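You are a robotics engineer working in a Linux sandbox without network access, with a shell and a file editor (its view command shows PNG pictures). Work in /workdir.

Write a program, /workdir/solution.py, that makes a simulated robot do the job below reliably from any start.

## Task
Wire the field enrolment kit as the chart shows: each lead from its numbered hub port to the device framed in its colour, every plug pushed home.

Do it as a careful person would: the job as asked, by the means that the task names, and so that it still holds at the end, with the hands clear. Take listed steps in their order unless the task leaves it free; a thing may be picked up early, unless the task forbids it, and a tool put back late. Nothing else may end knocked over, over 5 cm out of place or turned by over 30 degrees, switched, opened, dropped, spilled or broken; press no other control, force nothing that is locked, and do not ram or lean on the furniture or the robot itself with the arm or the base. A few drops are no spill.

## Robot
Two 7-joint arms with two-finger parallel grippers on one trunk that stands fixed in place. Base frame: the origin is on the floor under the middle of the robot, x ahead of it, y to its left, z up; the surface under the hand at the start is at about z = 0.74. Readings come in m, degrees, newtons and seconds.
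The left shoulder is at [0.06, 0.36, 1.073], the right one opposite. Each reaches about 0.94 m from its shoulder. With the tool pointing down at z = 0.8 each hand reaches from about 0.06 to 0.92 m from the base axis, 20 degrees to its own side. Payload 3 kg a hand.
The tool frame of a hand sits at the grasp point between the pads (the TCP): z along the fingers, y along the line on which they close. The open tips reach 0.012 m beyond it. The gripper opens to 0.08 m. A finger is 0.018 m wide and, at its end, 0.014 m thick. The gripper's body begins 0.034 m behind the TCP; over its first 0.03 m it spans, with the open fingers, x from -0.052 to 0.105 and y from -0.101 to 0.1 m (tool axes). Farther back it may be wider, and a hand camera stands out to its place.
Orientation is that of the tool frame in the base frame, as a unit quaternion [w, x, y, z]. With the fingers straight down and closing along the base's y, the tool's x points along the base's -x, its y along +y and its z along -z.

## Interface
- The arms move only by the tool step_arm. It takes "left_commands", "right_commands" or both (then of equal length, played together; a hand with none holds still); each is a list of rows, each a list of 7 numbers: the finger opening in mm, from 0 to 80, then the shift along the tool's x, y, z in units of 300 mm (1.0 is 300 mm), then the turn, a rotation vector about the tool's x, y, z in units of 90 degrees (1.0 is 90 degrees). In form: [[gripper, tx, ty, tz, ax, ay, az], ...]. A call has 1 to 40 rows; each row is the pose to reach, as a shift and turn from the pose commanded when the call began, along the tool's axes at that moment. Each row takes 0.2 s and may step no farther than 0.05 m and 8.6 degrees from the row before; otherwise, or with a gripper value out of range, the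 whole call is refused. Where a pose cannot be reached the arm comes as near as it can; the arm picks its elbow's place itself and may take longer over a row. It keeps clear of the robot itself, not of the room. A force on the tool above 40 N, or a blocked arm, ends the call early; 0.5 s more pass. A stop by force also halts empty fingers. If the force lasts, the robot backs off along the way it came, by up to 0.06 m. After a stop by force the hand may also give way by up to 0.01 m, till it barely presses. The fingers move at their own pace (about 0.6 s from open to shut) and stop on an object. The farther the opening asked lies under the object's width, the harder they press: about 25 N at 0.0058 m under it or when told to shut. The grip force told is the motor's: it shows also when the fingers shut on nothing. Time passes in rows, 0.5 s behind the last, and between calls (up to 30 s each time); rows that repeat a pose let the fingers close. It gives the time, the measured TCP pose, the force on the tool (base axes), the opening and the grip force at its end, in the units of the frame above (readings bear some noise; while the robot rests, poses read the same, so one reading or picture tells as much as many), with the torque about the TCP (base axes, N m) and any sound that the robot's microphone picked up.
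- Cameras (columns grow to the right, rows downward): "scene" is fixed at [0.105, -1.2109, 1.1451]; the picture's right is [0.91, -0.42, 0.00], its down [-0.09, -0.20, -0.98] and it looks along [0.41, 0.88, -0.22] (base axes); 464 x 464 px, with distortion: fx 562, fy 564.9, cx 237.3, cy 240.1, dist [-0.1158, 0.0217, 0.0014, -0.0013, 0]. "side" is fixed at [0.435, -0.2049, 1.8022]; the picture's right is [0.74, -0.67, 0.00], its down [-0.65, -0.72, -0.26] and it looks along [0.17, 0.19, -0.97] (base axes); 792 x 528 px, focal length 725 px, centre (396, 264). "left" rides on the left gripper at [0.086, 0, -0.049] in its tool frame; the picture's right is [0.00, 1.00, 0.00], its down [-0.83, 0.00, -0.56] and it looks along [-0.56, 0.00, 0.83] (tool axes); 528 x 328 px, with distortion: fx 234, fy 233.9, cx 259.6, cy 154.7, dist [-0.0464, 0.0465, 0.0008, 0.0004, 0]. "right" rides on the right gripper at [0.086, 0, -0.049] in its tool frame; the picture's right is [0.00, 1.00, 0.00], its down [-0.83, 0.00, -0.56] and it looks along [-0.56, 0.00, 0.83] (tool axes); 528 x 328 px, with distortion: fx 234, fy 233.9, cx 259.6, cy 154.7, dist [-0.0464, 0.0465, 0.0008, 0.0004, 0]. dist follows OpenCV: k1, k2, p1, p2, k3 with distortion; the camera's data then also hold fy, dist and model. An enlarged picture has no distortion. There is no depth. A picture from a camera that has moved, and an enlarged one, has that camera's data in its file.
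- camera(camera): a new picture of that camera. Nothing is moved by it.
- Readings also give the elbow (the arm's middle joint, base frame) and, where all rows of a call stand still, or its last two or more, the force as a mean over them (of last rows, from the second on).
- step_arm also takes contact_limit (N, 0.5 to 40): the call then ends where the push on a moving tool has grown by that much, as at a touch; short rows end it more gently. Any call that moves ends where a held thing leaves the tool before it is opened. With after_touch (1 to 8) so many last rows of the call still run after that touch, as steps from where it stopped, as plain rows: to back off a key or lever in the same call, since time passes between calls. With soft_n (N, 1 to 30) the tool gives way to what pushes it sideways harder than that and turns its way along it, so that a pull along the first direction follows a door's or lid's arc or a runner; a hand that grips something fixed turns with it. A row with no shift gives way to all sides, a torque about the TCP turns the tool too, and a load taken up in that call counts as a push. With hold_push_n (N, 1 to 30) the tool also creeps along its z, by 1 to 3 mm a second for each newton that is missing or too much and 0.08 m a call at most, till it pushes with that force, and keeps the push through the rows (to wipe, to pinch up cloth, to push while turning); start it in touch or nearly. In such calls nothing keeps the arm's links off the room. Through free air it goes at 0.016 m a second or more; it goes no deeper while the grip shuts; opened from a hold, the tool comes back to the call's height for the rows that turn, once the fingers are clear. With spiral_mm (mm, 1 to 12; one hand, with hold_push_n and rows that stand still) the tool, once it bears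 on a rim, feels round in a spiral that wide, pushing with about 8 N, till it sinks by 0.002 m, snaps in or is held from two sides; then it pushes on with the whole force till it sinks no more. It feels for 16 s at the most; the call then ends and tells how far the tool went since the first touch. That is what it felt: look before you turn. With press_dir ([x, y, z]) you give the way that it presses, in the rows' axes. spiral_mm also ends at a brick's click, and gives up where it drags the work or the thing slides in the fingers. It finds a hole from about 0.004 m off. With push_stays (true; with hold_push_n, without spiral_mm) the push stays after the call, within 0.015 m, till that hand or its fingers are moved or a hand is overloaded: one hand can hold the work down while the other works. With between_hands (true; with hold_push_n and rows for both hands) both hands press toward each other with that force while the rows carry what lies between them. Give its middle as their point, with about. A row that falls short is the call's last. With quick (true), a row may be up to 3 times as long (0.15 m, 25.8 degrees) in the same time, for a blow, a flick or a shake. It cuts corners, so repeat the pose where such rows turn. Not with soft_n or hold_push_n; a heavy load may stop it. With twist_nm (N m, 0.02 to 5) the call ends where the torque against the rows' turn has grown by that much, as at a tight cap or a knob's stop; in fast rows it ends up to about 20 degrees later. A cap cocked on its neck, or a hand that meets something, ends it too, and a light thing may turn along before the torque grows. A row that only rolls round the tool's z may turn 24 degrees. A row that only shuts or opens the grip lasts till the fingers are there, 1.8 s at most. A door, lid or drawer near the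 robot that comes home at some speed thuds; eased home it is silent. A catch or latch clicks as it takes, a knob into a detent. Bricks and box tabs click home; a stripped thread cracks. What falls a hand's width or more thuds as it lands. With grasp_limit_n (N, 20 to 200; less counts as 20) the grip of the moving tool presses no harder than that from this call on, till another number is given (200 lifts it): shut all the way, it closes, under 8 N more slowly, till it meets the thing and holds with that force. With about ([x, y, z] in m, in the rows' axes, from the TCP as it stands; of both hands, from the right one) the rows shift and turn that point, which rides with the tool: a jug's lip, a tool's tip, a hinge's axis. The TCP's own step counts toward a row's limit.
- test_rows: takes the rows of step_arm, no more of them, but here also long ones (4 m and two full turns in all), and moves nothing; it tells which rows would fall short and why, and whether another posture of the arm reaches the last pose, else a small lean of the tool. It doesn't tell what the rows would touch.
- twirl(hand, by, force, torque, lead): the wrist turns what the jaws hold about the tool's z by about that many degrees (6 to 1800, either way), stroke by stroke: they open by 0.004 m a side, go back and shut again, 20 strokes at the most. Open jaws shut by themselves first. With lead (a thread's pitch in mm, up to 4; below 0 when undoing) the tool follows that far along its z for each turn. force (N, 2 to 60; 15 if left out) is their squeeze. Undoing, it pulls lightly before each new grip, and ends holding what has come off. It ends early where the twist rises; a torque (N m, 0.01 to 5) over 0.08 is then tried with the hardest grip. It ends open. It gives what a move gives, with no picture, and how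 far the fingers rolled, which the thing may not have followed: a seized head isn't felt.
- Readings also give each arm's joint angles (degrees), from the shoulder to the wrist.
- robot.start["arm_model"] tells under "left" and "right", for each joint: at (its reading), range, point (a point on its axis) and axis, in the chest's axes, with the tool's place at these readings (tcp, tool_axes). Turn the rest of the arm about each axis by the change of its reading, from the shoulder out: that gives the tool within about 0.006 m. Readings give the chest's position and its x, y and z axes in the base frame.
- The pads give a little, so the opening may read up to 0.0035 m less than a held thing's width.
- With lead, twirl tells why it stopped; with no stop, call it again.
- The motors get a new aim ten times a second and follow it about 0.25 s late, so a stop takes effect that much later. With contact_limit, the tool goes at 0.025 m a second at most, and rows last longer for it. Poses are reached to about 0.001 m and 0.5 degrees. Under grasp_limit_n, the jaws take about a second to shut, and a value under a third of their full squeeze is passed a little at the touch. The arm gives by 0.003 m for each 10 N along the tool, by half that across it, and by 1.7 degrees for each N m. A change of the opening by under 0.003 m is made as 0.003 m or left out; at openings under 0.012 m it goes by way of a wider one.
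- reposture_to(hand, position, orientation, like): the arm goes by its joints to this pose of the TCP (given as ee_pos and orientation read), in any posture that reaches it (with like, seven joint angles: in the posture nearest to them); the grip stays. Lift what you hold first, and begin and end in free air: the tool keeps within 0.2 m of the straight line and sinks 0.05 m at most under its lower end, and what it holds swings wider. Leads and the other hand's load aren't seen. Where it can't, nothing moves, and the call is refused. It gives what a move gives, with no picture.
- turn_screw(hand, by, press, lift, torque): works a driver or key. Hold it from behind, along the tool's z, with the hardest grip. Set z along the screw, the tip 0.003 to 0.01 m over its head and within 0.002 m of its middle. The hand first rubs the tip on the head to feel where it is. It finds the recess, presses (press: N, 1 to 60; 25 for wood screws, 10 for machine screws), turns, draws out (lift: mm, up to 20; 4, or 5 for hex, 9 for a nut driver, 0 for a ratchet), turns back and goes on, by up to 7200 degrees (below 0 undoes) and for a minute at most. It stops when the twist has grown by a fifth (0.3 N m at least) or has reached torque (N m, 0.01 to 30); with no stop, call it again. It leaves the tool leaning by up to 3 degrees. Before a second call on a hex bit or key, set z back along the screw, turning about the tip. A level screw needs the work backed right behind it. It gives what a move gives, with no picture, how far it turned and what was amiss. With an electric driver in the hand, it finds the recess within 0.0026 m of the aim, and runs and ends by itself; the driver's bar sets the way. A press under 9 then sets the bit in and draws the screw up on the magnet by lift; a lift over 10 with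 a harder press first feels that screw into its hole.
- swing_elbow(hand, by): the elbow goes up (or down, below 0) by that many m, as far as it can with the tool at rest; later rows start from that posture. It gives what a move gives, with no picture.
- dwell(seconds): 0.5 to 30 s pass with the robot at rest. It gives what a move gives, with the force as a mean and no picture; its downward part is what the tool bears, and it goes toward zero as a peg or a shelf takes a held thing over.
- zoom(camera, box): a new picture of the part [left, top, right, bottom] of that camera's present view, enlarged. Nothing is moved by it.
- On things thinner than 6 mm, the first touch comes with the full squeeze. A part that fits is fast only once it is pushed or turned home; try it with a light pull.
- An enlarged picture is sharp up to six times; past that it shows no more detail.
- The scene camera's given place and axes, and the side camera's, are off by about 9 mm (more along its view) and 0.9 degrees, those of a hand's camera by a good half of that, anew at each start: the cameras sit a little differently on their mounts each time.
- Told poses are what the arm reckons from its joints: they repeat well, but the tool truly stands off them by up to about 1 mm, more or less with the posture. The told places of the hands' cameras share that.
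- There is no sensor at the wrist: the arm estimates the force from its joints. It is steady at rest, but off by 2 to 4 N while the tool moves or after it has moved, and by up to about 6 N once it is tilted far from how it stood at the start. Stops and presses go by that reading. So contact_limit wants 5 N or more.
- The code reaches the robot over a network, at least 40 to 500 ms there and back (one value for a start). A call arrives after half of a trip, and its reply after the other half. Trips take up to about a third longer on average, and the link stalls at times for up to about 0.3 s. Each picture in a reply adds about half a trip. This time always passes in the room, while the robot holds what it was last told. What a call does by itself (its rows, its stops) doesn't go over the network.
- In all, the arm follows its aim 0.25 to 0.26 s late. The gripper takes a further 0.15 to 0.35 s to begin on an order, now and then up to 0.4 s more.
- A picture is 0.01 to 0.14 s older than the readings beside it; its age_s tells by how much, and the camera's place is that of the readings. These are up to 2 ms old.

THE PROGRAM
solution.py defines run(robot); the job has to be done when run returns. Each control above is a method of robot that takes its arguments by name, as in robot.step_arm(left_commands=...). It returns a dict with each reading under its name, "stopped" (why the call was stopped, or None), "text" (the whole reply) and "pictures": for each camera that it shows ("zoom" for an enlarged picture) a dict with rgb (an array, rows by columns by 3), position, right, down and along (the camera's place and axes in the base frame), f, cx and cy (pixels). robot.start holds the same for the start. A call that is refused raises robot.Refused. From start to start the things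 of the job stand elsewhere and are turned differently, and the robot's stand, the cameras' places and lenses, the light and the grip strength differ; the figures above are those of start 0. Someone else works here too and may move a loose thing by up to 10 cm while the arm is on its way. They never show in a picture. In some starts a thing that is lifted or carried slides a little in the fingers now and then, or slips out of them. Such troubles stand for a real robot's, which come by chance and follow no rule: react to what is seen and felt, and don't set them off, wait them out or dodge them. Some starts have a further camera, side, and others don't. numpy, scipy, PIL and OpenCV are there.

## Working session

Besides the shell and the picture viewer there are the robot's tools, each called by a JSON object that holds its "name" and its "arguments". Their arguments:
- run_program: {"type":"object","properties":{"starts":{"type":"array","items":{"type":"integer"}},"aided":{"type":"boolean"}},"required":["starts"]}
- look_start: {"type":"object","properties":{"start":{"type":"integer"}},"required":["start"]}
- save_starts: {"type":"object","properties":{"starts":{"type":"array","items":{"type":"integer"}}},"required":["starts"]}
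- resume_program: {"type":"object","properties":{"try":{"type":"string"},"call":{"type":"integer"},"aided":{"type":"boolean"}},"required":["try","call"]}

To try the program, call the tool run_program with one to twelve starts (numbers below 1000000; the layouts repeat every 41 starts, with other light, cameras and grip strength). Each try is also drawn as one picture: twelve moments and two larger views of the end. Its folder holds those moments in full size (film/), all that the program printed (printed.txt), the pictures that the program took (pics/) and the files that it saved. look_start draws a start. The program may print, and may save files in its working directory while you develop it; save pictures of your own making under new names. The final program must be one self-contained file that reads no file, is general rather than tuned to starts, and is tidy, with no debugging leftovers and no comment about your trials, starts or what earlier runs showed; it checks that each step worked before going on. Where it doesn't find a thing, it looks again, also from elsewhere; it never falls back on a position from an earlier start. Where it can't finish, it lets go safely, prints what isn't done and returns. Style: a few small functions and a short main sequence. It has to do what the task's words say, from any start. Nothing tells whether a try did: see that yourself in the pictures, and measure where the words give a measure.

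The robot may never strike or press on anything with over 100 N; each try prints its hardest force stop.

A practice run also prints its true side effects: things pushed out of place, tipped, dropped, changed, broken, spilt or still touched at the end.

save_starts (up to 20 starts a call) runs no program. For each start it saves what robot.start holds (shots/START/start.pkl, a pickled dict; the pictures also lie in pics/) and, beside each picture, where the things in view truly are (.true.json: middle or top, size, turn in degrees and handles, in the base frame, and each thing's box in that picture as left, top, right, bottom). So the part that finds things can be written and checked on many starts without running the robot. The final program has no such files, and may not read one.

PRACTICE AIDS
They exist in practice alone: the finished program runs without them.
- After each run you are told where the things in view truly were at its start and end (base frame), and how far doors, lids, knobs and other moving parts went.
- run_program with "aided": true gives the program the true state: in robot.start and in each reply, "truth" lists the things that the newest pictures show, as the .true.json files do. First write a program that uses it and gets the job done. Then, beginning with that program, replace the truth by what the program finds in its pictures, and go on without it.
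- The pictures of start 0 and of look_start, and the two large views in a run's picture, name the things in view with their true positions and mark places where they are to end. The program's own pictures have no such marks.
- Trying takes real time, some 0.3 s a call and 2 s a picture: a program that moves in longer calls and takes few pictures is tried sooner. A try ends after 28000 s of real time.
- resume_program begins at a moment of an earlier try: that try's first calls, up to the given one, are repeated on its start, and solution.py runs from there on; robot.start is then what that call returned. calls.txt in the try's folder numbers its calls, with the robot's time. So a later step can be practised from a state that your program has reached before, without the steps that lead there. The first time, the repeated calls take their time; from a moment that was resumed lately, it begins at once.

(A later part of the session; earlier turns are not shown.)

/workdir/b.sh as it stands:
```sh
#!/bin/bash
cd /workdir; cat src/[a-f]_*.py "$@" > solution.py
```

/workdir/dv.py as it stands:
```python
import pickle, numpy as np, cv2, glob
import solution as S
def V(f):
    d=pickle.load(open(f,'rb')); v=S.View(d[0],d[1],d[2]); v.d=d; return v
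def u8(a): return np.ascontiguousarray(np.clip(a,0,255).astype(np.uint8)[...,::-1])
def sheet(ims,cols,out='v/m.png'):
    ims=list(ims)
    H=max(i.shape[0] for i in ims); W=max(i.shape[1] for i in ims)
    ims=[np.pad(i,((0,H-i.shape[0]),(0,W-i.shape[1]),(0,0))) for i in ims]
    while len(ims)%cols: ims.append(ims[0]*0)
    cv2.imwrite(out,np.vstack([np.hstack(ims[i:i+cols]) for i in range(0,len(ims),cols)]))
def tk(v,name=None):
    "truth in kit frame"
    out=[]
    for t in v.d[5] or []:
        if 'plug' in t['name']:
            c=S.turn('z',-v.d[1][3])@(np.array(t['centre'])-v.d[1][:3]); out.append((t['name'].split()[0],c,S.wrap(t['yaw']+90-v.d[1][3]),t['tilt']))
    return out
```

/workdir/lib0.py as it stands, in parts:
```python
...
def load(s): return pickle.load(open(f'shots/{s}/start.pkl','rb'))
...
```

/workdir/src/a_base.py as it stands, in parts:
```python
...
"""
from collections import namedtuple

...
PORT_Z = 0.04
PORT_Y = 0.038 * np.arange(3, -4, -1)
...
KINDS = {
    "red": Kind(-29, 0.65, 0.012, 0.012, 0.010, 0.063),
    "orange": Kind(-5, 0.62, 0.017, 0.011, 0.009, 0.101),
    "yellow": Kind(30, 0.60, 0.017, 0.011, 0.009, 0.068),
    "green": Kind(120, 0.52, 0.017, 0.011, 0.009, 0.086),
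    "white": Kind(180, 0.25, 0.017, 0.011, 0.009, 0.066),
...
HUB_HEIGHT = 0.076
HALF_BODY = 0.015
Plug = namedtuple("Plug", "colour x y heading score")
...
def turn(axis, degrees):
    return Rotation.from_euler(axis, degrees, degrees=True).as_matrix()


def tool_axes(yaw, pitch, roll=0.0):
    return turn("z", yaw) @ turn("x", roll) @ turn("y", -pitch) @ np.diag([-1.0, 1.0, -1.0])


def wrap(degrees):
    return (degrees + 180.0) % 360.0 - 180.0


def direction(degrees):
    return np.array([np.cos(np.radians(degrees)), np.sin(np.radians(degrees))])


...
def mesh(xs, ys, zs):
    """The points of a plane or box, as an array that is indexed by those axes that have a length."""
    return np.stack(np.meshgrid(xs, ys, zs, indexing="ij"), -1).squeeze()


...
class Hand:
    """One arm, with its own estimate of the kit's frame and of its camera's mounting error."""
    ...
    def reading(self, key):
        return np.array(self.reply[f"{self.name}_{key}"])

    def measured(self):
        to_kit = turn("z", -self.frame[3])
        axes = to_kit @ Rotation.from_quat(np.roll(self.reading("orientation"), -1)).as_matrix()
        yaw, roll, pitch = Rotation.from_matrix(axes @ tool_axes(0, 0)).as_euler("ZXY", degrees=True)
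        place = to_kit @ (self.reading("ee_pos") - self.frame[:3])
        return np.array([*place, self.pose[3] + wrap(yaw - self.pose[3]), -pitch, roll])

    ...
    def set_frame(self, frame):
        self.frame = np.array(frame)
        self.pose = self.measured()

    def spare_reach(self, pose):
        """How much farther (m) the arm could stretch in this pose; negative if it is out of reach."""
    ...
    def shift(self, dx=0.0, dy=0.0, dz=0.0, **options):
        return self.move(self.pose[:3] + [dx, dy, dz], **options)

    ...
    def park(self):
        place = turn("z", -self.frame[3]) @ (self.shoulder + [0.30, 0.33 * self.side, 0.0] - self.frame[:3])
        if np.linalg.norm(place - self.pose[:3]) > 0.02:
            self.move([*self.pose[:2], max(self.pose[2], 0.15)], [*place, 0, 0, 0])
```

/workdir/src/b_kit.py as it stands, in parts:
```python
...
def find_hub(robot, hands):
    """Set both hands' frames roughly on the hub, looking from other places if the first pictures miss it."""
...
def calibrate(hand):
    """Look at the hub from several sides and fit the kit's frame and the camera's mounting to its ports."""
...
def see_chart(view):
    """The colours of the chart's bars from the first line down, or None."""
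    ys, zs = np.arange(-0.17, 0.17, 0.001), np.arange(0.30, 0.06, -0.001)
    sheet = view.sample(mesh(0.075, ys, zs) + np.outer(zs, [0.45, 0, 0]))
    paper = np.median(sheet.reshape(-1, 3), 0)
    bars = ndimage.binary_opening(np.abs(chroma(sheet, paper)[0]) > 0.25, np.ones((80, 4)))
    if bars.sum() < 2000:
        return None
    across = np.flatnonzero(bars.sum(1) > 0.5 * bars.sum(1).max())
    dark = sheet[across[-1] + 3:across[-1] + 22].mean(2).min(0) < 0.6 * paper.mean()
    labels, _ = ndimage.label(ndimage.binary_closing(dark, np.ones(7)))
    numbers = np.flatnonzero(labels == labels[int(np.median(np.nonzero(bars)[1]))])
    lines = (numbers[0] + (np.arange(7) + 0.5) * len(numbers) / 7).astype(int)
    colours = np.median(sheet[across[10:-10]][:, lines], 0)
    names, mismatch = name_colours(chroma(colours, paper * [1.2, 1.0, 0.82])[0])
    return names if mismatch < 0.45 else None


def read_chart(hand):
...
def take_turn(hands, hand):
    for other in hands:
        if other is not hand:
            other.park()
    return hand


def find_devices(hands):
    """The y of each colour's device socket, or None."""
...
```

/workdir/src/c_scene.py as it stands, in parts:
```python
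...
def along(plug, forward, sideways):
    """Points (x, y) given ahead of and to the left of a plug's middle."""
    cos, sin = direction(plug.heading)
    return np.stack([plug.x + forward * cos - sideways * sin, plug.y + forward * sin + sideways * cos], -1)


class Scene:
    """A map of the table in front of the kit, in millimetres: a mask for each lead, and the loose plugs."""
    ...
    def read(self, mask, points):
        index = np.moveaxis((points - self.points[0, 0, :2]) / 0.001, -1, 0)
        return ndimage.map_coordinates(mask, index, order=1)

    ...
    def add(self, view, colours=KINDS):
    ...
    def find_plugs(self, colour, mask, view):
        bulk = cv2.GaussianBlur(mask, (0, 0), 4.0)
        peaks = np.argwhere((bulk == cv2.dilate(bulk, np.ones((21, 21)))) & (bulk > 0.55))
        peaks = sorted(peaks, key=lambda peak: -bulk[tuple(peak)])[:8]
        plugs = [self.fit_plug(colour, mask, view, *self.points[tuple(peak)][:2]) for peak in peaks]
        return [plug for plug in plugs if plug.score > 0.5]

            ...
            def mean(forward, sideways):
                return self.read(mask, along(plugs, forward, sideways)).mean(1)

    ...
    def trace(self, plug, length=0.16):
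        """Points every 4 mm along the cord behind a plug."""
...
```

View /workdir/v/m.png

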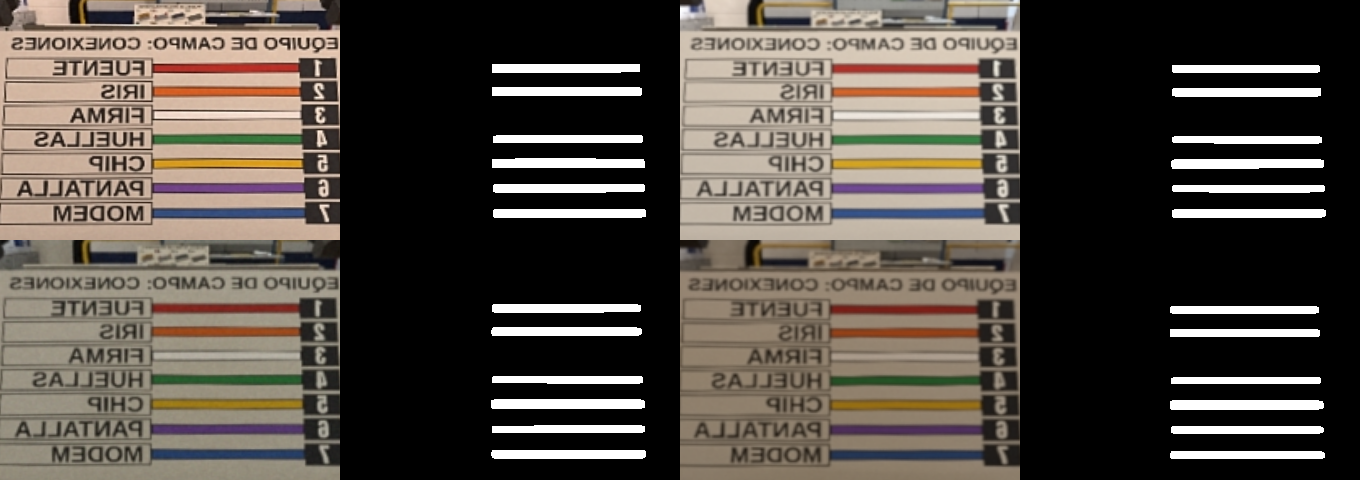

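```bash
cd /workdir; python - <<'E'
s=open('src/b_kit.py').read()
a=s.index('    if bars.sum() < 2000:'); b=s.index('    colours = np.median(sheet[across')
s=s[:a]+'''    labels, count = ndimage.label(bars.sum(0) > 80)
    if count != len(KINDS) - 1:
        return None
    lines = np.array(ndimage.center_of_mass(bars.sum(0), labels, range(1, count + 1)))[:, 0]
    across = np.flatnonzero(bars.sum(1) > 0.5 * bars.sum(1).max())
    spacing = np.median(np.diff(lines))
    if np.diff(lines).max() > 1.5 * spacing:
        white = lines[np.diff(lines).argmax()] + spacing
    else:
        numbers = sheet[across[-1] + 3:across[-1] + 25].mean((0, 2))
        white = min(lines[0] - spacing, lines[-1] + spacing, key=lambda line: np.interp(line, range(len(zs)), numbers))
    lines = np.clip(np.sort([*lines, white]), 0, len(zs) - 1).astype(int)
'''+s[b:]
open('src/b_kit.py','w').write(s)
s=open('src/c_scene.py').read()
s=s.replace('plug.score > 0.5]','plug.score > 0.6]')
open('src/c_scene.py','w').write(s)
E
cat > src/d_act.py <<'E'

# ---------------------------------------------------------------- the job's state

Grasp = namedtuple("Grasp", "hand pose opening back cost")


class Job:
    """The hands, the sockets' places, and which sockets hold their plug. A socket is (colour, "hub" or "device")."""

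    def __init__(self, hands, chart, devices):
        self.hands, self.chart = hands, chart
        self.sockets = {(colour, "hub"): y for colour, y in zip(chart, PORT_Y)}
        self.sockets.update({(colour, "device"): y for colour, y in devices.items()})
        self.done = set()
        self.failures = {socket: 0 for socket in self.sockets}

    def open_sockets(self, colour):
        return [socket for socket in self.sockets if socket[0] == colour and socket not in self.done]

    def clearance(self, pose, opening):
        """The least distance (m) between a hand in this pose and the kit with its plugs."""
        span, unit = opening / 2 + 0.014, np.linspace(-1, 1, 21)
        outline = [mesh([-0.009, 0.009], span * unit, [0.012, -0.01]),
                   mesh([-0.020, 0.0, 0.020], 0.101 * unit, [-0.034, -0.05, -0.07, -0.09]),
                   mesh(-0.036 + 0.016 * unit, [-0.02, 0.0, 0.02], [-0.046, -0.06]),
                   mesh([0.06, 0.085, 0.105], [-0.03, 0.0, 0.03], [-0.04, -0.07])]
        points = pose[:3] + np.vstack([part.reshape(-1, 3) for part in outline]) @ tool_axes(*pose[3:]).T
        blocks = [(0.0, 0.0, 0.16, HUB_HEIGHT)]
        blocks += [(0.0, y, 0.036, KINDS[colour].device) for (colour, end), y in self.sockets.items() if end != "hub"]
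        blocks += [(-0.031, self.sockets[socket], 0.011, PORT_Z + 0.0065) for socket in self.done]
        return min(np.max([front - points[:, 0], np.abs(points[:, 1] - y) - half, points[:, 2] - top], 0).min()
                   for front, y, half, top in blocks)


def survey(job):
    """Map the leads from above both sides; look again from elsewhere while a loose plug is missing."""
    scene = Scene()
    first = 1 if min(job.hands, key=lambda hand: abs(hand.pose[1])).pose[1] > 0 else -1
    places = [(-0.165, 0.25 * first, 0.28), (-0.165, -0.25 * first, 0.28), (-0.14, 0.0, 0.24),
              (-0.11, 0.36, 0.2), (-0.11, -0.36, 0.2), (-0.24, 0.3, 0.24), (-0.24, -0.3, 0.24)]
    for count, place in enumerate(places):
        if count >= 2 and all(sum(plug.colour == colour for plug in scene.plugs) >= len(job.open_sockets(colour))
                              for colour in KINDS):
            break
        pose = np.array([*place, 0, -15, 0])
        hand = max(job.hands, key=lambda each: each.spare_reach(pose))
        travel(job, hand, pose, grip=80)
        scene.add(hand.look())
    return scene


def travel(job, hand, *poses, **options):
    """Move the empty hand over the kit and the leads to the first pose and on, after the other has made way."""
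    for other in job.hands:
        if other is not hand and other.side * (other.pose[1] - poses[0][1]) < 0.42:
            other.park()
    start, goal = hand.pose, np.array(poses[0])
    height = max(0.125, min(start[2], goal[2]))
    return hand.move([*start[:2], max(start[2], height)], [*goal[:2], max(goal[2], height), *goal[3:]], *poses,
                     hold=1, **options)


# ---------------------------------------------------------------- drawing plugs away from the kit

def low_edge(pitch, roll=0.0, opening=0.0):
    """Where the fingertips' lowest edge lies from the TCP: (ahead, up)."""
    cos, sin = direction(pitch)
    return 0.012 * sin - 0.009 * cos, -0.012 * cos - 0.009 * sin - (opening / 2 + 0.014) * abs(np.sin(np.radians(roll)))


def outline(plug):
    kind = KINDS[plug.colour]
    return along(plug, *np.moveaxis(mesh(np.linspace(-0.019, HALF_BODY + 0.6 * kind.tip, 14),
                                         np.linspace(-0.5, 0.5, 5) * kind.width, 0.0)[..., :2], -1, 0)).reshape(-1, 2)


def plugs_within(scene, plug, frame, forward, sideways):
    """Whether a plug other than this one reaches into a box that is given ahead of and beside a frame."""
    for other in scene.plugs:
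        if np.hypot(other.x - plug.x, other.y - plug.y) > 0.004:
            ahead, left = ((outline(other) - [frame.x, frame.y]) @ turn("z", frame.heading)[:2, :2]).T
            if ((forward[0] < ahead) & (ahead < forward[1]) & (sideways[0] < left) & (left < sideways[1])).any():
                return True
    return False


def hook_pose(x, y, height=0.0):
    ahead, up = low_edge(25)
    return np.array([x - ahead, y, height - up, 0, 25, 0])


def plan_hook(job, scene, plug, goal):
    """The best place (cost, x, y) to set the shut fingers down beyond a plug's cord, or None."""
    cord, others, options = scene.trace(plug), scene.others(plug.colour), []
    for index in range(2, len(cord) - 4, 2):
        y = cord[index, 1]
        beyond = cord[np.abs(cord[:, 1] - y) < 0.016, 0].max() + 0.002
        if abs(y - plug.y) < 0.031 or beyond < goal:
            continue
        for gap in (0.006, 0.004, 0.002, 0.0005, -0.002, 0.010, 0.014):
            x, place = beyond + gap, Plug("", beyond + gap, y, 0, 0)
            if (x > -0.017 or job.clearance(hook_pose(x, y), 0) < 0.001
                    or plugs_within(scene, plug, place, (-0.006, 0.02), (-0.017, 0.017))):
                continue
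            cords = scene.read(others, mesh(x + np.arange(-0.001, 0.006, 0.001), y + np.linspace(-0.014, 0.014, 8),
                                            0.0)[..., :2]).mean()
            swept = plugs_within(scene, plug, place, (goal - x - 0.005, 0.0), (-0.016, 0.016))
            options.append((0.004 * index + 0.15 * cords + 0.04 * swept + 15 * max(0.004 - gap, 0)
                            + 3 * max(gap - 0.006, 0), x, y))
    return min(options, default=None)


def plan_nudge(job, scene, plug):
    """A place (cost, x, y) on top of a plug that lies too near the kit to get behind its cord, or None."""
    kind, options = KINDS[plug.colour], []
    for y in plug.y + np.array([0.0, -0.01, 0.01, -0.02, 0.02]):
        for x in plug.x + kind.width / 2 - np.arange(0.002, kind.width - 0.001, 0.001):
            if job.clearance(hook_pose(x, y, kind.height), 0) > 0.001:
                options.append((0.3 + 10 * (plug.x + kind.width / 2 - x) + 0.5 * abs(y - plug.y), x, y))
                break
    return min(options, default=None)


def hook(job, x, y, goal):
    """Set the shut fingers down at (x, y) and draw what lies before them to x = goal."""
    landing = hook_pose(x, y)
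    hand = max(job.hands, key=lambda each: each.spare_reach(landing))
    travel(job, hand, landing + [0, 0, 0.05, 0, 0, 0], landing + [0, 0, 0.018, 0, 0, 0], grip=0)
    hand.move(landing, step=0.004, contact_limit=7)
    height = hand.pose[2] - landing[2]
    if height > 0.016:
        hand.shift(dx=-0.02, dz=0.05)
    elif height > 0.007:
        hand.move(hand.pose[:3] + [0, 0, -0.001], hand.pose[:3] + [-0.018, 0, -0.001], step=0.004, touching=True)
        hand.shift(dz=0.05)
    else:
        end = hook_pose(goal, y, 0.0003)
        hand.move(hook_pose(x - 0.006, y, 0.0003), end, end, end + [0.006, 0, 0.004, 0, 0, 0],
                  end + [0.006, 0, 0.05, 0, 0, 0], step=0.018)


def lanes(scene, side):
    """For the plugs on one side, the x to which each has to be drawn so that the fingers get at all of them."""
    goals = []
    for plug in sorted((plug for plug in scene.plugs if plug.y * side > 0), key=lambda each: -each.x):
        if abs(direction(plug.heading)[1]) > 0.7:
            goal = min([plug.x, -0.116] + [x - (0.02 + (KINDS[plug.colour].width + KINDS[other.colour].width) / 2)
                                          for other, x in goals if abs(other.y - plug.y) < 0.036])
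            goals.append((plug, max(goal, -0.305)))
    return goals


def rake(job, scene):
    """Draw one plug on each side, the outermost that needs it, into its lane. Returns whether anything was done."""
    acted = False
    for side in (1, -1):
        short = [(plug, goal) for plug, goal in lanes(scene, side)[::-1] if plug.x - goal > 0.004]
        plans = [(plan_hook(job, scene, plug, goal), goal) for plug, goal in short]
        plans += [(plan_nudge(job, scene, plug), goal) for plug, goal in short if plug.x > -0.05]
        for plan, goal in plans:
            if plan:
                hook(job, *plan[1:], goal - 0.004)
                acted = True
                break
    return acted


# ---------------------------------------------------------------- picking up and plugging in

def socket_pose(job, socket, grasp, gap=0.0):
    """The hand's pose with the held plug's body this far before its socket."""
    rise = grasp.pose[2] - KINDS[socket[0]].height / 2
    return np.array([-gap - HALF_BODY - grasp.back, job.sockets[socket], PORT_Z + rise, 0, grasp.pose[4], 0])


def plan_grasps(job, scene, plug, socket):
    """The ways to take this plug for this socket, the best first."""
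    kind, cords, grasps = KINDS[plug.colour], scene.others(plug.colour), []
    opening = kind.width + 0.005
    steep = socket[1] == "device" and kind.device > 0.105
    for pitch, back, cost in ((24, 0.011, 0), (24, 0.013, 0.1)) if steep else ((14, 0.006, 0), (14, 0.010, 0.1),
                                                                                (22, 0.007, 0.15)):
        forward, reach = (-back - 0.007, -back + 0.012), opening / 2 + 0.0145
        if plugs_within(scene, plug, plug, forward, (-reach, reach)):
            continue
        ahead = np.linspace(*forward, 10)[:, None]
        under = scene.read(cords, along(plug, ahead, np.linspace(-reach, reach, 31))).mean()
        over = scene.read(cords, along(plug, ahead, np.linspace(-0.3, 0.3, 5) * kind.width)).mean()
        for hand in job.hands:
            yaw = min(plug.heading + np.array([-360, 0, 360]), key=lambda angle: abs(angle + 45 * hand.side))
            for lean in (0, 4):
                roll = lean * -np.sign(direction(yaw)[1])
                height = 0.001 - low_edge(pitch, roll, opening)[1]
                pose = np.array([*along(plug, -back, 0.0), height, yaw, pitch, roll])
                if job.clearance(pose, opening) > 0.003 and hand.spare_reach(pose) > 0:
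                    grasp = Grasp(hand, pose, opening, back, 0)
                    spare = hand.spare_reach(socket_pose(job, socket, grasp))
                    grasps.append(grasp._replace(cost=cost + 2 * under + 8 * over + 0.01 * lean + (spare < 0)
                                                 - 0.3 * min(spare, hand.spare_reach(pose))))
    return sorted(grasps, key=lambda grasp: grasp.cost)


def holding(hand, colour):
    return -0.0022 < hand.reading("opening") - KINDS[colour].width < 0.0008


def pick(job, plug, socket, grasp):
    """Look again from close by and take the plug. Returns the grasp as it came out, or None."""
    hand = grasp.hand
    travel(job, hand, grasp.pose + [0, 0, 0.075, 0, 0, 0], grip=1000 * grasp.opening)
    scene = Scene((max(plug.x - 0.07, -0.4), min(plug.x + 0.07, -0.002)), (plug.y - 0.07, plug.y + 0.07))
    scene.add(hand.look())
    seen = [each for each in scene.plugs
            if each.colour == plug.colour and np.hypot(each.x - plug.x, each.y - plug.y) < 0.02]
    grasps = [each for plug in seen[:1] for each in plan_grasps(job, scene, plug, socket) if each.hand is hand]
    if not grasps:
        return None
    grasp = grasps[0]
    hand.move(grasp.pose + [0, 0, 0.016, 0, 0, 0], hold=1)
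    hand.move(grasp.pose, step=0.004, contact_limit=7)
    if hand.measured()[2] - grasp.pose[2] < 0.007:
        hand.shift(grip=0, hold=1, touching=True)
        if holding(hand, plug.colour):
            return grasp._replace(pose=hand.measured())
        hand.shift(grip=1000 * grasp.opening, hold=1)
    hand.shift(dz=0.06)
    return None


def carry(job, hand, goal):
    """Take the held plug over the other leads to a pose, coming to it from the front."""
    start = hand.pose
    for other in job.hands:
        if other is not hand and other.side * (other.pose[1] - goal[1]) < 0.42:
            other.park()
    back = [min(goal[0], -0.125), goal[1], 0.08, *goal[3:]]
    return hand.move([*start[:2], 0.04], [*(0.8 * start[:2] + 0.2 * np.array(back[:2])), 0.08], back,
                     [*goal[:2], 0.07], goal, step=0.03, hold=1)


def push_home(hand, home):
    """Push the plug, whose tip is in its socket, until it snaps in or bears on the face."""
    for force in (14, 20, 26, 32):
        if not hand.move([home[0] + force / 3500], step=0.004, hold=1, touching=True) or "snap" in hand.sounds:
            break
    return "snap" in hand.sounds


def plug_in(job, socket, grasp):
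    """Carry the held plug to its socket and push it home. Returns whether it is in."""
    hand, kind = grasp.hand, KINDS[socket[0]]
    home, rim = socket_pose(job, socket, grasp), socket_pose(job, socket, grasp, kind.tip)
    carry(job, hand, rim - [0.022, 0, 0, 0, 0, 0])
    if not holding(hand, socket[0]):
        return False
    hand.look([196, 195, 336, 282])
    hand.sounds.clear()
    hand.move(rim - [0.005, 0, 0, 0, 0, 0], hold=1)
    hand.move(home, step=0.002, contact_limit=7)
    if hand.measured()[0] < rim[0] + 0.003:
        hand.shift(hold=9, hold_push_n=18, spiral_mm=4, press_dir=tool_axes(*hand.pose[3:])[0].tolist())
        hand.pose = hand.measured()
    seated = "snap" in hand.sounds or push_home(hand, home)
    if seated:
        hand.move(hand.measured()[:1], touching=True)
        hand.shift(grip=1000 * kind.width + 6, hold=1)
        hand.move(hand.pose[:3] + [-0.004, 0, 0.02], hand.pose[:3] + [-0.02, 0, 0.06])
    else:
        hand.move([rim[0] - 0.02], step=0.01)
    return seated


def set_down(job, scene, plug, socket, grasp):
    """Lay the held plug on a free spot from which it can be taken to its socket."""
    hand, options = grasp.hand, []
    scene.plugs = [other for other in scene.plugs if other != plug]
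    heading = float(np.clip(wrap(plug.heading), -45, 45))
    for x in np.arange(-0.25, -0.11, 0.02):
        for y in np.arange(-0.45, 0.46, 0.03):
            spot = plug._replace(x=x, y=y, heading=heading)
            pose = np.array([*along(spot, -grasp.back, 0.0), grasp.pose[2], heading, grasp.pose[4], 0])
            cost = abs(y - job.sockets[socket]) + 0.8 * abs(y - plug.y) + 0.5 * abs(x - plug.x)
            if hand.spare_reach(pose) > 0 and not plugs_within(scene, spot, spot, (-0.04, 0.04), (-0.035, 0.035)):
                cords = scene.read(scene.others(plug.colour), outline(spot)).mean()
                options.append((cost + cords, tuple(pose)))
    pose = np.array(min(options)[1])
    hand.move([min(hand.pose[0], -0.06), hand.pose[1], 0.08], [*pose[:2], 0.08, *pose[3:]],
              pose + [0, 0, 0.02, 0, 0, 0], step=0.03)
    hand.move(pose, step=0.004, contact_limit=7)
    hand.shift(grip=1000 * grasp.opening + 3, hold=1)
    hand.shift(dz=0.06)

E
cat > src/e_plan.py <<'E'

# ---------------------------------------------------------------- the order of work

def lies_over(scene, upper, lower):
    """How much more of the second cord than of the first is hidden where the two meet."""
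    widths = [scene.masks[colour].sum(0) for colour in (upper, lower)]
    lines = []
    for colour, width in zip((upper, lower), widths):
        seen = np.flatnonzero(width > 2)
        middle = np.arange(len(scene.points)) @ scene.masks[colour][:, seen] / width[seen]
        lines.append(np.interp(np.arange(len(width)), seen, middle, left=np.nan, right=np.nan))
    meeting = np.abs(lines[0] - lines[1]) < 2.5
    return np.minimum(widths[0], 4)[meeting].sum() - np.minimum(widths[1], 4)[meeting].sum()


def hub_order(job, scene):
    """The order for the hub ends that leaves no cord hooked round another."""
    ends = {}
    for colour in KINDS:
        plugs = sorted((plug for plug in scene.plugs if plug.colour == colour), key=lambda plug: -plug.y)
        ends[colour] = (plugs[0], plugs[-1]) if plugs else (Plug(colour, -0.2, 0, 0, 0),) * 2
    sides = {colour: np.sign(job.sockets[colour, "device"]) for colour in KINDS}
    wishes = []
    for one, other in itertools.combinations(KINDS, 2):
        (a, b), (c, d) = ends[one], ends[other]
        nearer = [np.interp(y, [b.y, a.y], [b.x, a.x]) > np.interp(y, [d.y, c.y], [d.x, c.x])
                  for y in (min(a.y, c.y), max(b.y, d.y))]
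        if nearer[0] == nearer[1]:
            first = nearer[0]
        else:
            first = lies_over(scene, one, other) > 0
            if sides[one] != sides[other] and nearer[0] == (sides[one] < 0):
                first = not first
        apart = abs(job.sockets[one, "hub"] - job.sockets[other, "hub"])
        weight = 0.3 if sides[one] == sides[other] else 1 + (apart / 0.1) ** 3
        wishes.append((one, other, weight) if first else (other, one, weight))
    return min(itertools.permutations(KINDS),
               key=lambda order: sum(weight for one, other, weight in wishes if order.index(one) > order.index(other)))


def plug_for(job, scene, socket):
    """The loose plug that belongs in this socket: of two, the one on the device's side goes to the device."""
    colour, end = socket
    plugs = sorted((plug for plug in scene.plugs if plug.colour == colour), key=lambda plug: -plug.score)
    plugs = sorted(plugs[:len(job.open_sockets(colour))], key=lambda plug: plug.y * job.sockets[colour, "device"])
    return plugs[0 if end == "hub" else -1] if plugs else None


def wire(job, scene, socket):
    """One attempt to bring a plug nearer to being in this socket. Returns whether anything was tried."""
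    plug = plug_for(job, scene, socket)
    grasps = plan_grasps(job, scene, plug, socket) if plug else []
    if not grasps:
        return False
    grasp = pick(job, plug, socket, grasps[0])
    if grasp and grasp.hand.spare_reach(socket_pose(job, socket, grasp)) > -0.003 and plug_in(job, socket, grasp):
        job.done.add(socket)
        return True
    if grasp and holding(grasp.hand, socket[0]):
        set_down(job, scene, plug, socket, grasp)
    job.failures[socket] += 1
    return True


def work(job, order=None):
    scene = survey(job)
    order = order or hub_order(job, scene)
    for _ in range(0 if job.done else 10):
        if not rake(job, scene):
            break
        scene = survey(job)
    sockets = [(colour, "hub") for colour in order]
    sockets += sorted(((colour, "device") for colour in KINDS), key=lambda socket: abs(job.sockets[socket]))
    for _ in range(40):
        todo = sorted((socket for socket in sockets if socket not in job.done and job.failures[socket] < 5),
                      key=lambda socket: job.failures[socket] // 3)
        if not todo or not (wire(job, scene, todo[0]) or rake(job, scene)
                            or any(wire(job, scene, socket) for socket in todo[1:])):
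            break
        scene = survey(job)


def prepare(robot):
    hands = [Hand(robot, "left"), Hand(robot, "right")]
    if not find_hub(robot, hands):
        return None
    hands = [hand for hand in hands if calibrate(take_turn(hands, hand))]
    chart = hands and read_chart(hands[-1])
    devices = chart and find_devices(hands)
    return Job(hands, chart, devices) if devices else None

E
sed -i 's/^from collections import namedtuple/import itertools\nfrom collections import namedtuple/' src/a_base.py
cat > src/xdev.py <<'E'

# ================================================================ dev
import time, pickle, inspect, base64
np.set_printoptions(suppress=True, linewidth=200, precision=4)
N = [0]; T0 = time.time(); G = {'t': 0}
def log(*a): print('[%d t=%.0f r=%.0f]' % (N[0], G['t'], time.time() - T0), *a, flush=True)
def mm(p): return '(' + ' '.join('%.1f' % (v * (1000 if i < 3 else 1)) for i, v in enumerate(p)) + ')'
def ps(p): return '%s(%.0f %.0f %.0f %.2f)' % (p.colour[:3], p.x * 1e3, p.y * 1e3, p.heading, p.score)
class Spy:
    def __init__(s, r):
        s.r = r; s.start = r.start; s.Refused = r.Refused; s.truth = r.start.get('truth')
    def __getattr__(s, k):
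        f = getattr(s.r, k)
        def g(**kw):
            L = f(**kw); N[0] += 1; G['t'] = L['t']
            if 'truth' in L and L['truth']: s.truth = L['truth']
            for l in L['text'].split('\n'):
                if not l.startswith(('t:', 'left_', 'right_', 'chest', 'left joints', 'right joints')) and l.strip() and k == 'step_arm' and 'as was asked' not in l and not l.startswith('done'):
                    log('      >', l[:150])
            return L
        return g
_look = Hand.look
def look(s, box=None):
    v = _look(s, box)
    pickle.dump((v.picture, s.frame, s.mount, s.name, s.measured(), s.robot.truth, G.get('ctx')), open('p%03d_%s.pkl' % (N[0], inspect.stack()[1].function), 'wb'))
    return v
Hand.look = look
_move = Hand.move
def move(s, *w, **k):
    r = _move(s, *w, **k)
    if 'contact_limit' in k or 'hold_push_n' in k or k.get('touching') or not r:
        log('    ', s.name[0], 'to', mm(w[-1]), 'at', mm(s.measured()), 'F', s.force().round(0), 'op %.1f' % (1e3 * s.reading('opening')), '' if r else 'STOP')
    return r
Hand.move = move
def spy(name, before=None, after=None):
    f = globals()[name]
    def g(*a, **k):
        if before: log(name, before(*a, **k))
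        r = f(*a, **k)
        if after: log(name, '->', after(r, *a))
        return r
    globals()[name] = g
def gs(g): return g and '%s %s back %.0f cost %.2f' % (g.hand.name, mm(g.pose), g.back * 1e3, g.cost)
def _sv(r, job):
    G['job'] = job
    pickle.dump(dict(hands=[(h.name, h.frame, h.mount) for h in job.hands], chart=job.chart, sockets=job.sockets, done=job.done, order=G.get('order'), plugs=[tuple(p) for p in r.plugs]), open('s%03d.pkl' % N[0], 'wb'))
    return ' '.join(ps(p) for p in sorted(r.plugs, key=lambda p: (p.y < 0, -p.x)))
spy('survey', None, _sv)
spy('calibrate', None, lambda r, h: (h.name, r, h.frame, h.mount))
spy('find_devices', None, lambda r, *a: r and {k: round(float(v) * 1e3, 1) for k, v in r.items()})
spy('read_chart', None, lambda r, *a: r)
spy('hub_order', None, lambda r, *a: G.update(order=r) or r)
spy('hook', lambda job, *a: mm(a[:3]))
spy('pick', lambda job, plug, socket, g: '%s %s %s' % (ps(plug), socket, gs(g)), lambda r, *a: gs(r))
spy('plug_in', lambda job, socket, g: G.update(ctx=(socket, g.pose, g.back, job.sockets[socket])) or socket, lambda r, *a: r)
spy('set_down', lambda job, scene, plug, *a: ps(plug))
STATE = None
def run(robot):
    robot = Spy(robot)
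    if STATE:
        st = pickle.loads(base64.b64decode(STATE)); N[0] = st['n']
        hands = []
        for name, frame, mount in st['hands']:
            h = Hand(robot, name); h.mount = mount; h.set_frame(frame); hands.append(h)
        job = Job(hands, st['chart'], {c: y for (c, e), y in st['sockets'].items() if e == 'device'}); job.done = st['done']
        G['order'] = st['order']
        work(job, st['order'])
    else:
        job = prepare(robot)
        work(job)
    for h in job.hands: h.park()
    log('DONE', len(job.done), [s for s in job.sockets if s not in job.done])
E
./b.sh src/xdev.py; python - <<'E'
from dv import *
from lib0 import load
import time
for f in sorted(glob.glob('runs/010*/*chart.pkl')): print(S.see_chart(V(f)))
class R: pass
for st in (27,5):
    r=R(); r.start=load(st); sc=S.Scene(); hands=[]
    for f in sorted(glob.glob(f'runs/010_start{st}/*survey.pkl'))[::2]:
        v=V(f); sc.add(v); h=S.Hand(r,v.d[3]); h.set_frame(v.d[1]); hands.append(h)
    job=S.Job(hands,['red', 'orange', 'white', 'green', 'yellow', 'purple', 'blue'],dict(red=.36,green=.278,orange=.197,yellow=-.197,white=-.277,blue=-.357,purple=-.437))
    t=time.time(); S.hub_order(job,sc); print(time.time()-t)
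    for side in (1,-1):
        for p,g in S.lanes(sc,side):
            t=time.time(); print(S.ps(p),round(g*1e3),np.round(S.plan_hook(job,sc,p,g) or 0,4),np.round(S.plan_nudge(job,sc,p) or 0,4) if p.x>-.05 else '',[S.gs(x) for x in S.plan_grasps(job,sc,p,(p.colour,'hub'))[:1]],round(time.time()-t,2))
E
```

```text
['red', 'orange', 'white', 'green', 'yellow', 'purple', 'blue']
['red', 'orange', 'white', 'green', 'yellow', 'purple', 'blue']
['red', 'orange', 'white', 'green', 'yellow', 'purple', 'blue']
['red', 'orange', 'white', 'green', 'yellow', 'purple', 'blue']
[0 t=0 r=1] hub_order -> ('white', 'yellow', 'orange', 'blue', 'red', 'green', 'purple')
0.020026445388793945
ora(-41 347 86 0.97) -116 [ 0.04   -0.0393  0.2829] [ 0.32   -0.0348  0.3467] [] 0.23
whi(-69 223 108 0.85) -116 [ 0.056  -0.045   0.1848]  [] 0.16
blu(-101 182 82 0.81) -116 [ 0.008  -0.0987  0.1502]  ['left (-102.2 176.1 16.5 82.0 14.0 -4.0) back 6 cost 0.28'] 0.25
yel(-109 322 93 0.81) -153 [ 0.008  -0.1001  0.29  ]  ['left (-108.4 316.0 14.8 93.0 14.0 -0.0) back 6 cost -0.01'] 0.19
red(-185 273 88 0.88) -185 [ 0.008  -0.1792  0.241 ]  ['left (-184.9 267.0 14.8 88.0 14.0 -0.0) back 6 cost -0.01'] 0.27
gre(-213 378 87 0.96) -213 [ 0.008  -0.2082  0.346 ]  ['left (-213.3 372.0 14.8 87.0 14.0 -0.0) back 6 cost -0.02'] 0.06
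pur(-245 289 86 1.00) -245 [ 0.008  -0.2387  0.2567]  ['left (-245.4 282.7 14.8 86.0 14.0 -0.0) back 6 cost 0.14'] 0.04
yel(-17 -212 -87 0.84) -116 [ 0.142  -0.0293 -0.0767] [ 0.39   -0.0175 -0.2117] [] 0.07
whi(-27 -313 -82 0.85) -116 [ 0.008  -0.0247 -0.2816] [ 0.32   -0.0208 -0.3133] [] 0.25
blu(-117 -362 -90 0.97) -117 [ 0.0083 -0.1089 -0.33  ]  ['right (-117.0 -356.0 14.8 -90.0 14.0 0.0) back 6 cost 0.03'] 0.29
ora(-130 -189 -101 0.79) -153 [ 0.0351 -0.1048 -0.1573]  ['left (-128.9 -182.8 14.8 -101.0 14.0 0.0) back 6 cost 0.16'] 0.42
red(-186 -273 -89 0.99) -186 [ 0.008  -0.1801 -0.2413]  ['left (-186.1 -267.3 14.8 -89.0 14.0 0.0) back 6 cost -0.02'] 0.31
gre(-248 -167 -95 0.90) -248 [ 0.008  -0.2391 -0.1347]  ['left (-247.8 -160.7 14.8 -95.0 14.0 0.0) back 6 cost -0.03'] 0.28
pur(-286 -256 -95 1.00) -286 [ 0.008  -0.2759 -0.2245]  ['left (-285.5 -250.4 14.8 -95.0 14.0 0.0) back 6 cost -0.02'] 0.18
[0 t=0 r=5] hub_order -> ('white', 'orange', 'blue', 'yellow', 'red', 'green', 'purple')
0.019713640213012695
ora(-10 190 85 0.77) -116 0 0 [] 0.04
blu(-56 344 90 0.94) -116 [ 0.0085 -0.0477  0.312 ]  [] 0.28
whi(-102 271 86 0.85) -116 [ 0.008 -0.097  0.239]  ['left (-102.4 265.0 16.6 86.0 14.0 -4.0) back 6 cost 0.02'] 0.31
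yel(-147 288 90 0.99) -153 [ 0.008  -0.1412  0.256 ]  ['left (-147.3 282.0 14.8 90.0 14.0 -0.0) back 6 cost -0.01'] 0.42
red(-227 346 94 0.98) -227 [ 0.008  -0.2179  0.3141]  ['left (-226.9 340.0 14.8 94.0 14.0 -0.0) back 6 cost -0.02'] 0.34
pur(-235 267 90 1.00) -235 [ 0.0082 -0.2273  0.235 ]  ['left (-234.7 261.0 14.8 90.0 14.0 -0.0) back 6 cost 0.11'] 0.25
gre(-246 188 85 0.96) -246 [ 0.0728 -0.2411  0.0923]  ['left (-246.5 182.0 14.8 85.0 14.0 -0.0) back 6 cost 0.17'] 0.27
blu(-10 -197 -82 0.75) -116 0 0 [] 0.03
whi(-54 -263 -90 0.93) -116 [ 0.008  -0.0477 -0.231 ]  [] 0.27
ora(-98 -344 -85 0.97) -116 [ 0.008  -0.0944 -0.3125]  [] 0.26
yel(-145 -257 -89 1.00) -153 [ 0.008  -0.1391 -0.225 ]  ['left (-144.8 -251.0 14.8 -89.0 14.0 0.0) back 6 cost -0.01'] 0.29
red(-188 -199 -86 0.97) -188 [ 0.008  -0.1833 -0.1668]  ['left (-188.1 -192.7 14.8 -86.0 14.0 0.0) back 6 cost -0.03'] 0.05
gre(-239 -353 -90 0.97) -239 [ 0.008  -0.2318 -0.321 ]  ['left (-239.0 -347.0 14.8 -90.0 14.0 0.0) back 6 cost -0.01'] 0.26
pur(-275 -269 -114 1.00) -275 [ 0.016  -0.2459 -0.2324]  ['left (-272.9 -263.2 14.8 -114.0 14.0 0.0) back 6 cost -0.01'] 0.29
```

```bash
cd /workdir; python - <<'E'
s=open('src/a_base.py').read()
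s=s.replace('''    return Rotation.from_euler(axis, degrees, degrees=True).as_matrix()
''','''    cos, sin = direction(degrees)
    return np.roll([[1.0, 0.0, 0.0], [0.0, cos, -sin], [0.0, sin, cos]], "xyz".index(axis), (0, 1))
''')
open('src/a_base.py','w').write(s)
E
./b.sh src/xdev.py; python -c "
import solution as S
for a in 'xyz': print(abs(S.turn(a,25)-S.Rotation.from_euler(a,25,degrees=True).as_matrix()).max())"
```

```text
1.1102230246251565e-16
1.1102230246251565e-16
1.1102230246251565e-16
```

{"name": "run_program", "arguments": {"starts": [0], "aided": true}}

```text
start 0: the program crashed; ended at 7 s after 3 calls; force stops 0; side effects: none; picture: runs/011_start0/film.png
truly, at the start (base frame, m): red lead middle [0.596, -0.178, 0.743]; red plug middle [0.572, 0.092, 0.746], turned 15.0 degrees; red plug middle [0.607, -0.451, 0.746], turned -178.0 degrees; green lead middle [0.574, -0.031, 0.743]; green plug middle [0.613, 0.239, 0.745], turned -6.0 degrees; green plug middle [0.531, -0.299, 0.745], turned 178.0 degrees; orange lead middle [0.753, -0.018, 0.743]; orange plug middle [0.759, 0.254, 0.745], turned -2.0 degrees; orange plug middle [0.742, -0.291, 0.748], turned 175.0 degrees; yellow lead middle [0.693, -0.207, 0.743]; yellow plug middle [0.64, 0.058, 0.745], turned 9.0 degrees; yellow plug middle [0.738, -0.471, 0.745], turned 175.0 degrees; white lead middle [0.743, -0.09, 0.743]; white plug middle [0.735, 0.182, 0.745], turned 2.0 degrees; white plug middle [0.752, -0.363, 0.745], turned -179.0 degrees; blue lead middle [0.694, -0.1, 0.744]
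truly, at the end (base frame, m): red lead middle [0.596, -0.178, 0.743]; red plug middle [0.572, 0.092, 0.746], turned 15.0 degrees; red plug middle [0.607, -0.451, 0.746], turned -178.0 degrees; green lead middle [0.574, -0.031, 0.743]; green plug middle [0.613, 0.239, 0.745], turned -6.0 degrees; green plug middle [0.531, -0.299, 0.745], turned 178.0 degrees; orange lead middle [0.753, -0.018, 0.743]; orange plug middle [0.759, 0.254, 0.745], turned -2.0 degrees; orange plug middle [0.742, -0.291, 0.748], turned 175.0 degrees; yellow lead middle [0.693, -0.207, 0.743]; yellow plug middle [0.64, 0.058, 0.745], turned 9.0 degrees; yellow plug middle [0.738, -0.471, 0.745], turned 175.0 degrees; white lead middle [0.743, -0.09, 0.743]; white plug middle [0.735, 0.182, 0.745], turned 2.0 degrees; white plug middle [0.752, -0.363, 0.745], turned -179.0 degrees; blue lead middle [0.694, -0.1, 0.744]
Traceback (most recent call last):
  File "solution.py", line 924, in run
    job = prepare(robot)
  File "solution.py", line 851, in prepare
    hands = [hand for hand in hands if calibrate(take_turn(hands, hand))]
                                       ~~~~~~~~~^^^^^^^^^^^^^^^^^^^^^^^^
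  File "solution.py", line 894, in g
    r = f(*a, **k)
  File "solution.py", line 251, in calibrate
    view = hand.look([100, 30, 420, 229])
  File "solution.py", line 879, in look
    v = _look(s, box)
  File "solution.py", line 173, in look
    picture = self.robot.zoom(camera=self.name, box=[int(edge) for edge in box])["pictures"]["zoom"]
              ~~~~~~~~~~~~~~~^^^^^^^^^^^^^^^^^^^^^^^^^^^^^^^^^^^^^^^^^^^^^^^^^^^
  File "solution.py", line 870, in g
    L = f(**kw); N[0] += 1; G['t'] = L['t']
                                     ~^^^^^
KeyError: 't'
```

```bash
cd /workdir; sed -i "s/G\['t'\] = L\['t'\]/G['t'] = L.get('t', G['t'])/" src/xdev.py; ./b.sh src/xdev.py; wc -l src/*
```

```text
  180 src/a_base.py
  186 src/b_kit.py
  106 src/c_scene.py
  292 src/d_act.py
   91 src/e_plan.py
   25 src/exp1.py
   72 src/xdev.py
  952 total
```

{"name": "run_program", "arguments": {"starts": [0], "aided": true}}

```text
start 0: the program ran to its end; ended at 1000 s after 544 calls; force stops 1, the hardest at 40 N; side effects: none; picture: runs/012_start0/film.png
truly, at the start (base frame, m): red lead middle [0.596, -0.178, 0.743]; red plug middle [0.572, 0.092, 0.746], turned 15.0 degrees; red plug middle [0.607, -0.451, 0.746], turned -178.0 degrees; green lead middle [0.574, -0.031, 0.743]; green plug middle [0.613, 0.239, 0.745], turned -6.0 degrees; green plug middle [0.531, -0.299, 0.745], turned 178.0 degrees; orange lead middle [0.753, -0.018, 0.743]; orange plug middle [0.759, 0.254, 0.745], turned -2.0 degrees; orange plug middle [0.742, -0.291, 0.748], turned 175.0 degrees; yellow lead middle [0.693, -0.207, 0.743]; yellow plug middle [0.64, 0.058, 0.745], turned 9.0 degrees; yellow plug middle [0.738, -0.471, 0.745], turned 175.0 degrees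; white lead middle [0.743, -0.09, 0.743]; white plug middle [0.735, 0.182, 0.745], turned 2.0 degrees; white plug middle [0.752, -0.363, 0.745], turned -179.0 degrees; blue lead middle [0.694, -0.1, 0.744]
truly, at the end (base frame, m): red lead middle [0.642, 0.117, 0.758]; red plug middle [0.768, 0.26, 0.78], turned -90.0 degrees; red plug middle [0.77, 0.014, 0.78], turned -90.0 degrees; green lead middle [0.596, 0.034, 0.752]; green plug middle [0.648, 0.189, 0.749], turned -133.0 degrees; green plug middle [0.769, -0.1, 0.78], turned -90.0 degrees; orange lead middle [0.69, -0.039, 0.752]; orange plug middle [0.769, 0.097, 0.781], turned -90.0 degrees; orange plug middle [0.659, -0.278, 0.749], turned 159.0 degrees; yellow lead middle [0.664, -0.224, 0.76]; yellow plug middle [0.769, -0.138, 0.78], turned -91.0 degrees; yellow plug middle [0.769, -0.298, 0.78], turned -90.0 degrees; white lead middle [0.703, -0.137, 0.749]; white plug middle [0.768, -0.062, 0.78], turned -90.0 degrees; white plug middle [0.655, -0.367, 0.749], turned -9.0 degrees; blue lead middle [0.662, -0.208, 0.75]
=1405]       > stops so far: 1, the hardest at 40 N
[528 t=973 r=1406]       > right hand out of reach, approached as far as the arm can: row 3 (row 3: joint 1, 7 at its end (1 is at the shoulder); short by 0.006 m and 1.0 degree
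[528 t=973 r=1406]       > stops so far: 1, the hardest at 40 N
[528 t=973 r=1406]      r to (-220.3 -251.3 15.6 -90.0 24.0 0.0) at (-215.6 -254.0 130.8 -81.7 19.5 -0.8) F [-1. -1. -0.] op 26.2 
[529 t=974 r=1406]       > stops so far: 1, the hardest at 40 N
[529 t=974 r=1406] pick -> None
[530 t=975 r=1407]       > stops so far: 1, the hardest at 40 N
[532 t=980 r=1412]       > stops so far: 1, the hardest at 40 N
[533 t=980 r=1413] survey -> gre(-134 290 -39 0.64) pur(-255 276 83 1.00) whi(-125 -268 -93 0.62) ora(-126 -177 -110 0.88) blu(-183 -305 -89 0.88) pur(-221 -262 -90 1.00)
[533 t=980 r=1413] pick pur(-221 -262 -90 1.00) ('purple', 'device') right (-220.7 -251.0 15.6 -90.0 24.0 0.0) back 11 cost 0.02
[534 t=984 r=1416]       > right hand out of reach, approached as far as the arm can: row 13 (row 13: joint 1, 7 at its end (1 is at the shoulder); short by 0.003 m and 2.0 degr
[534 t=984 r=1416]       > stops so far: 1, the hardest at 40 N
[536 t=985 r=1418]       > right hand out of reach, approached as far as the arm can: row 1 (row 1: joint 1, 7 at its end (1 is at the shoulder); short by 0.033 m and 3.0 degree
[536 t=985 r=1418]       > stops so far: 1, the hardest at 40 N
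[537 t=986 r=1418]       > right hand out of reach, approached as far as the arm can: row 3 (row 3: joint 1, 7 at its end (1 is at the shoulder); short by 0.006 m and 1.0 degree
[537 t=986 r=1418]       > stops so far: 1, the hardest at 40 N
[537 t=986 r=1418]      r to (-220.3 -251.3 15.6 -90.0 24.0 0.0) at (-215.5 -253.7 130.8 -81.7 19.6 -1.2) F [-0. -1. -0.] op 25.6 
[538 t=987 r=1419]       > stops so far: 1, the hardest at 40 N
[538 t=987 r=1419] pick -> None
[539 t=988 r=1420]       > stops so far: 1, the hardest at 40 N
[541 t=993 r=1424]       > stops so far: 1, the hardest at 40 N
[542 t=993 r=1425] survey -> whi(-20 638 7 0.71) gre(-135 288 -48 0.64) pur(-255 276 81 1.00) ora(-126 -177 -110 0.86) whi(-126 -269 -97 0.64) blu(-183 -305 -90 0.87) pur(-221 -262 -90 1.00)
[543 t=997 r=1428]       > stops so far: 1, the hardest at 40 N
[544 t=1000 r=1430]       > stops so far: 1, the hardest at 40 N
[544 t=1000 r=1430] DONE 8 [('orange', 'hub'), ('purple', 'hub'), ('green', 'device'), ('white', 'device'), ('blue', 'device'), ('purple', 'device')]
```

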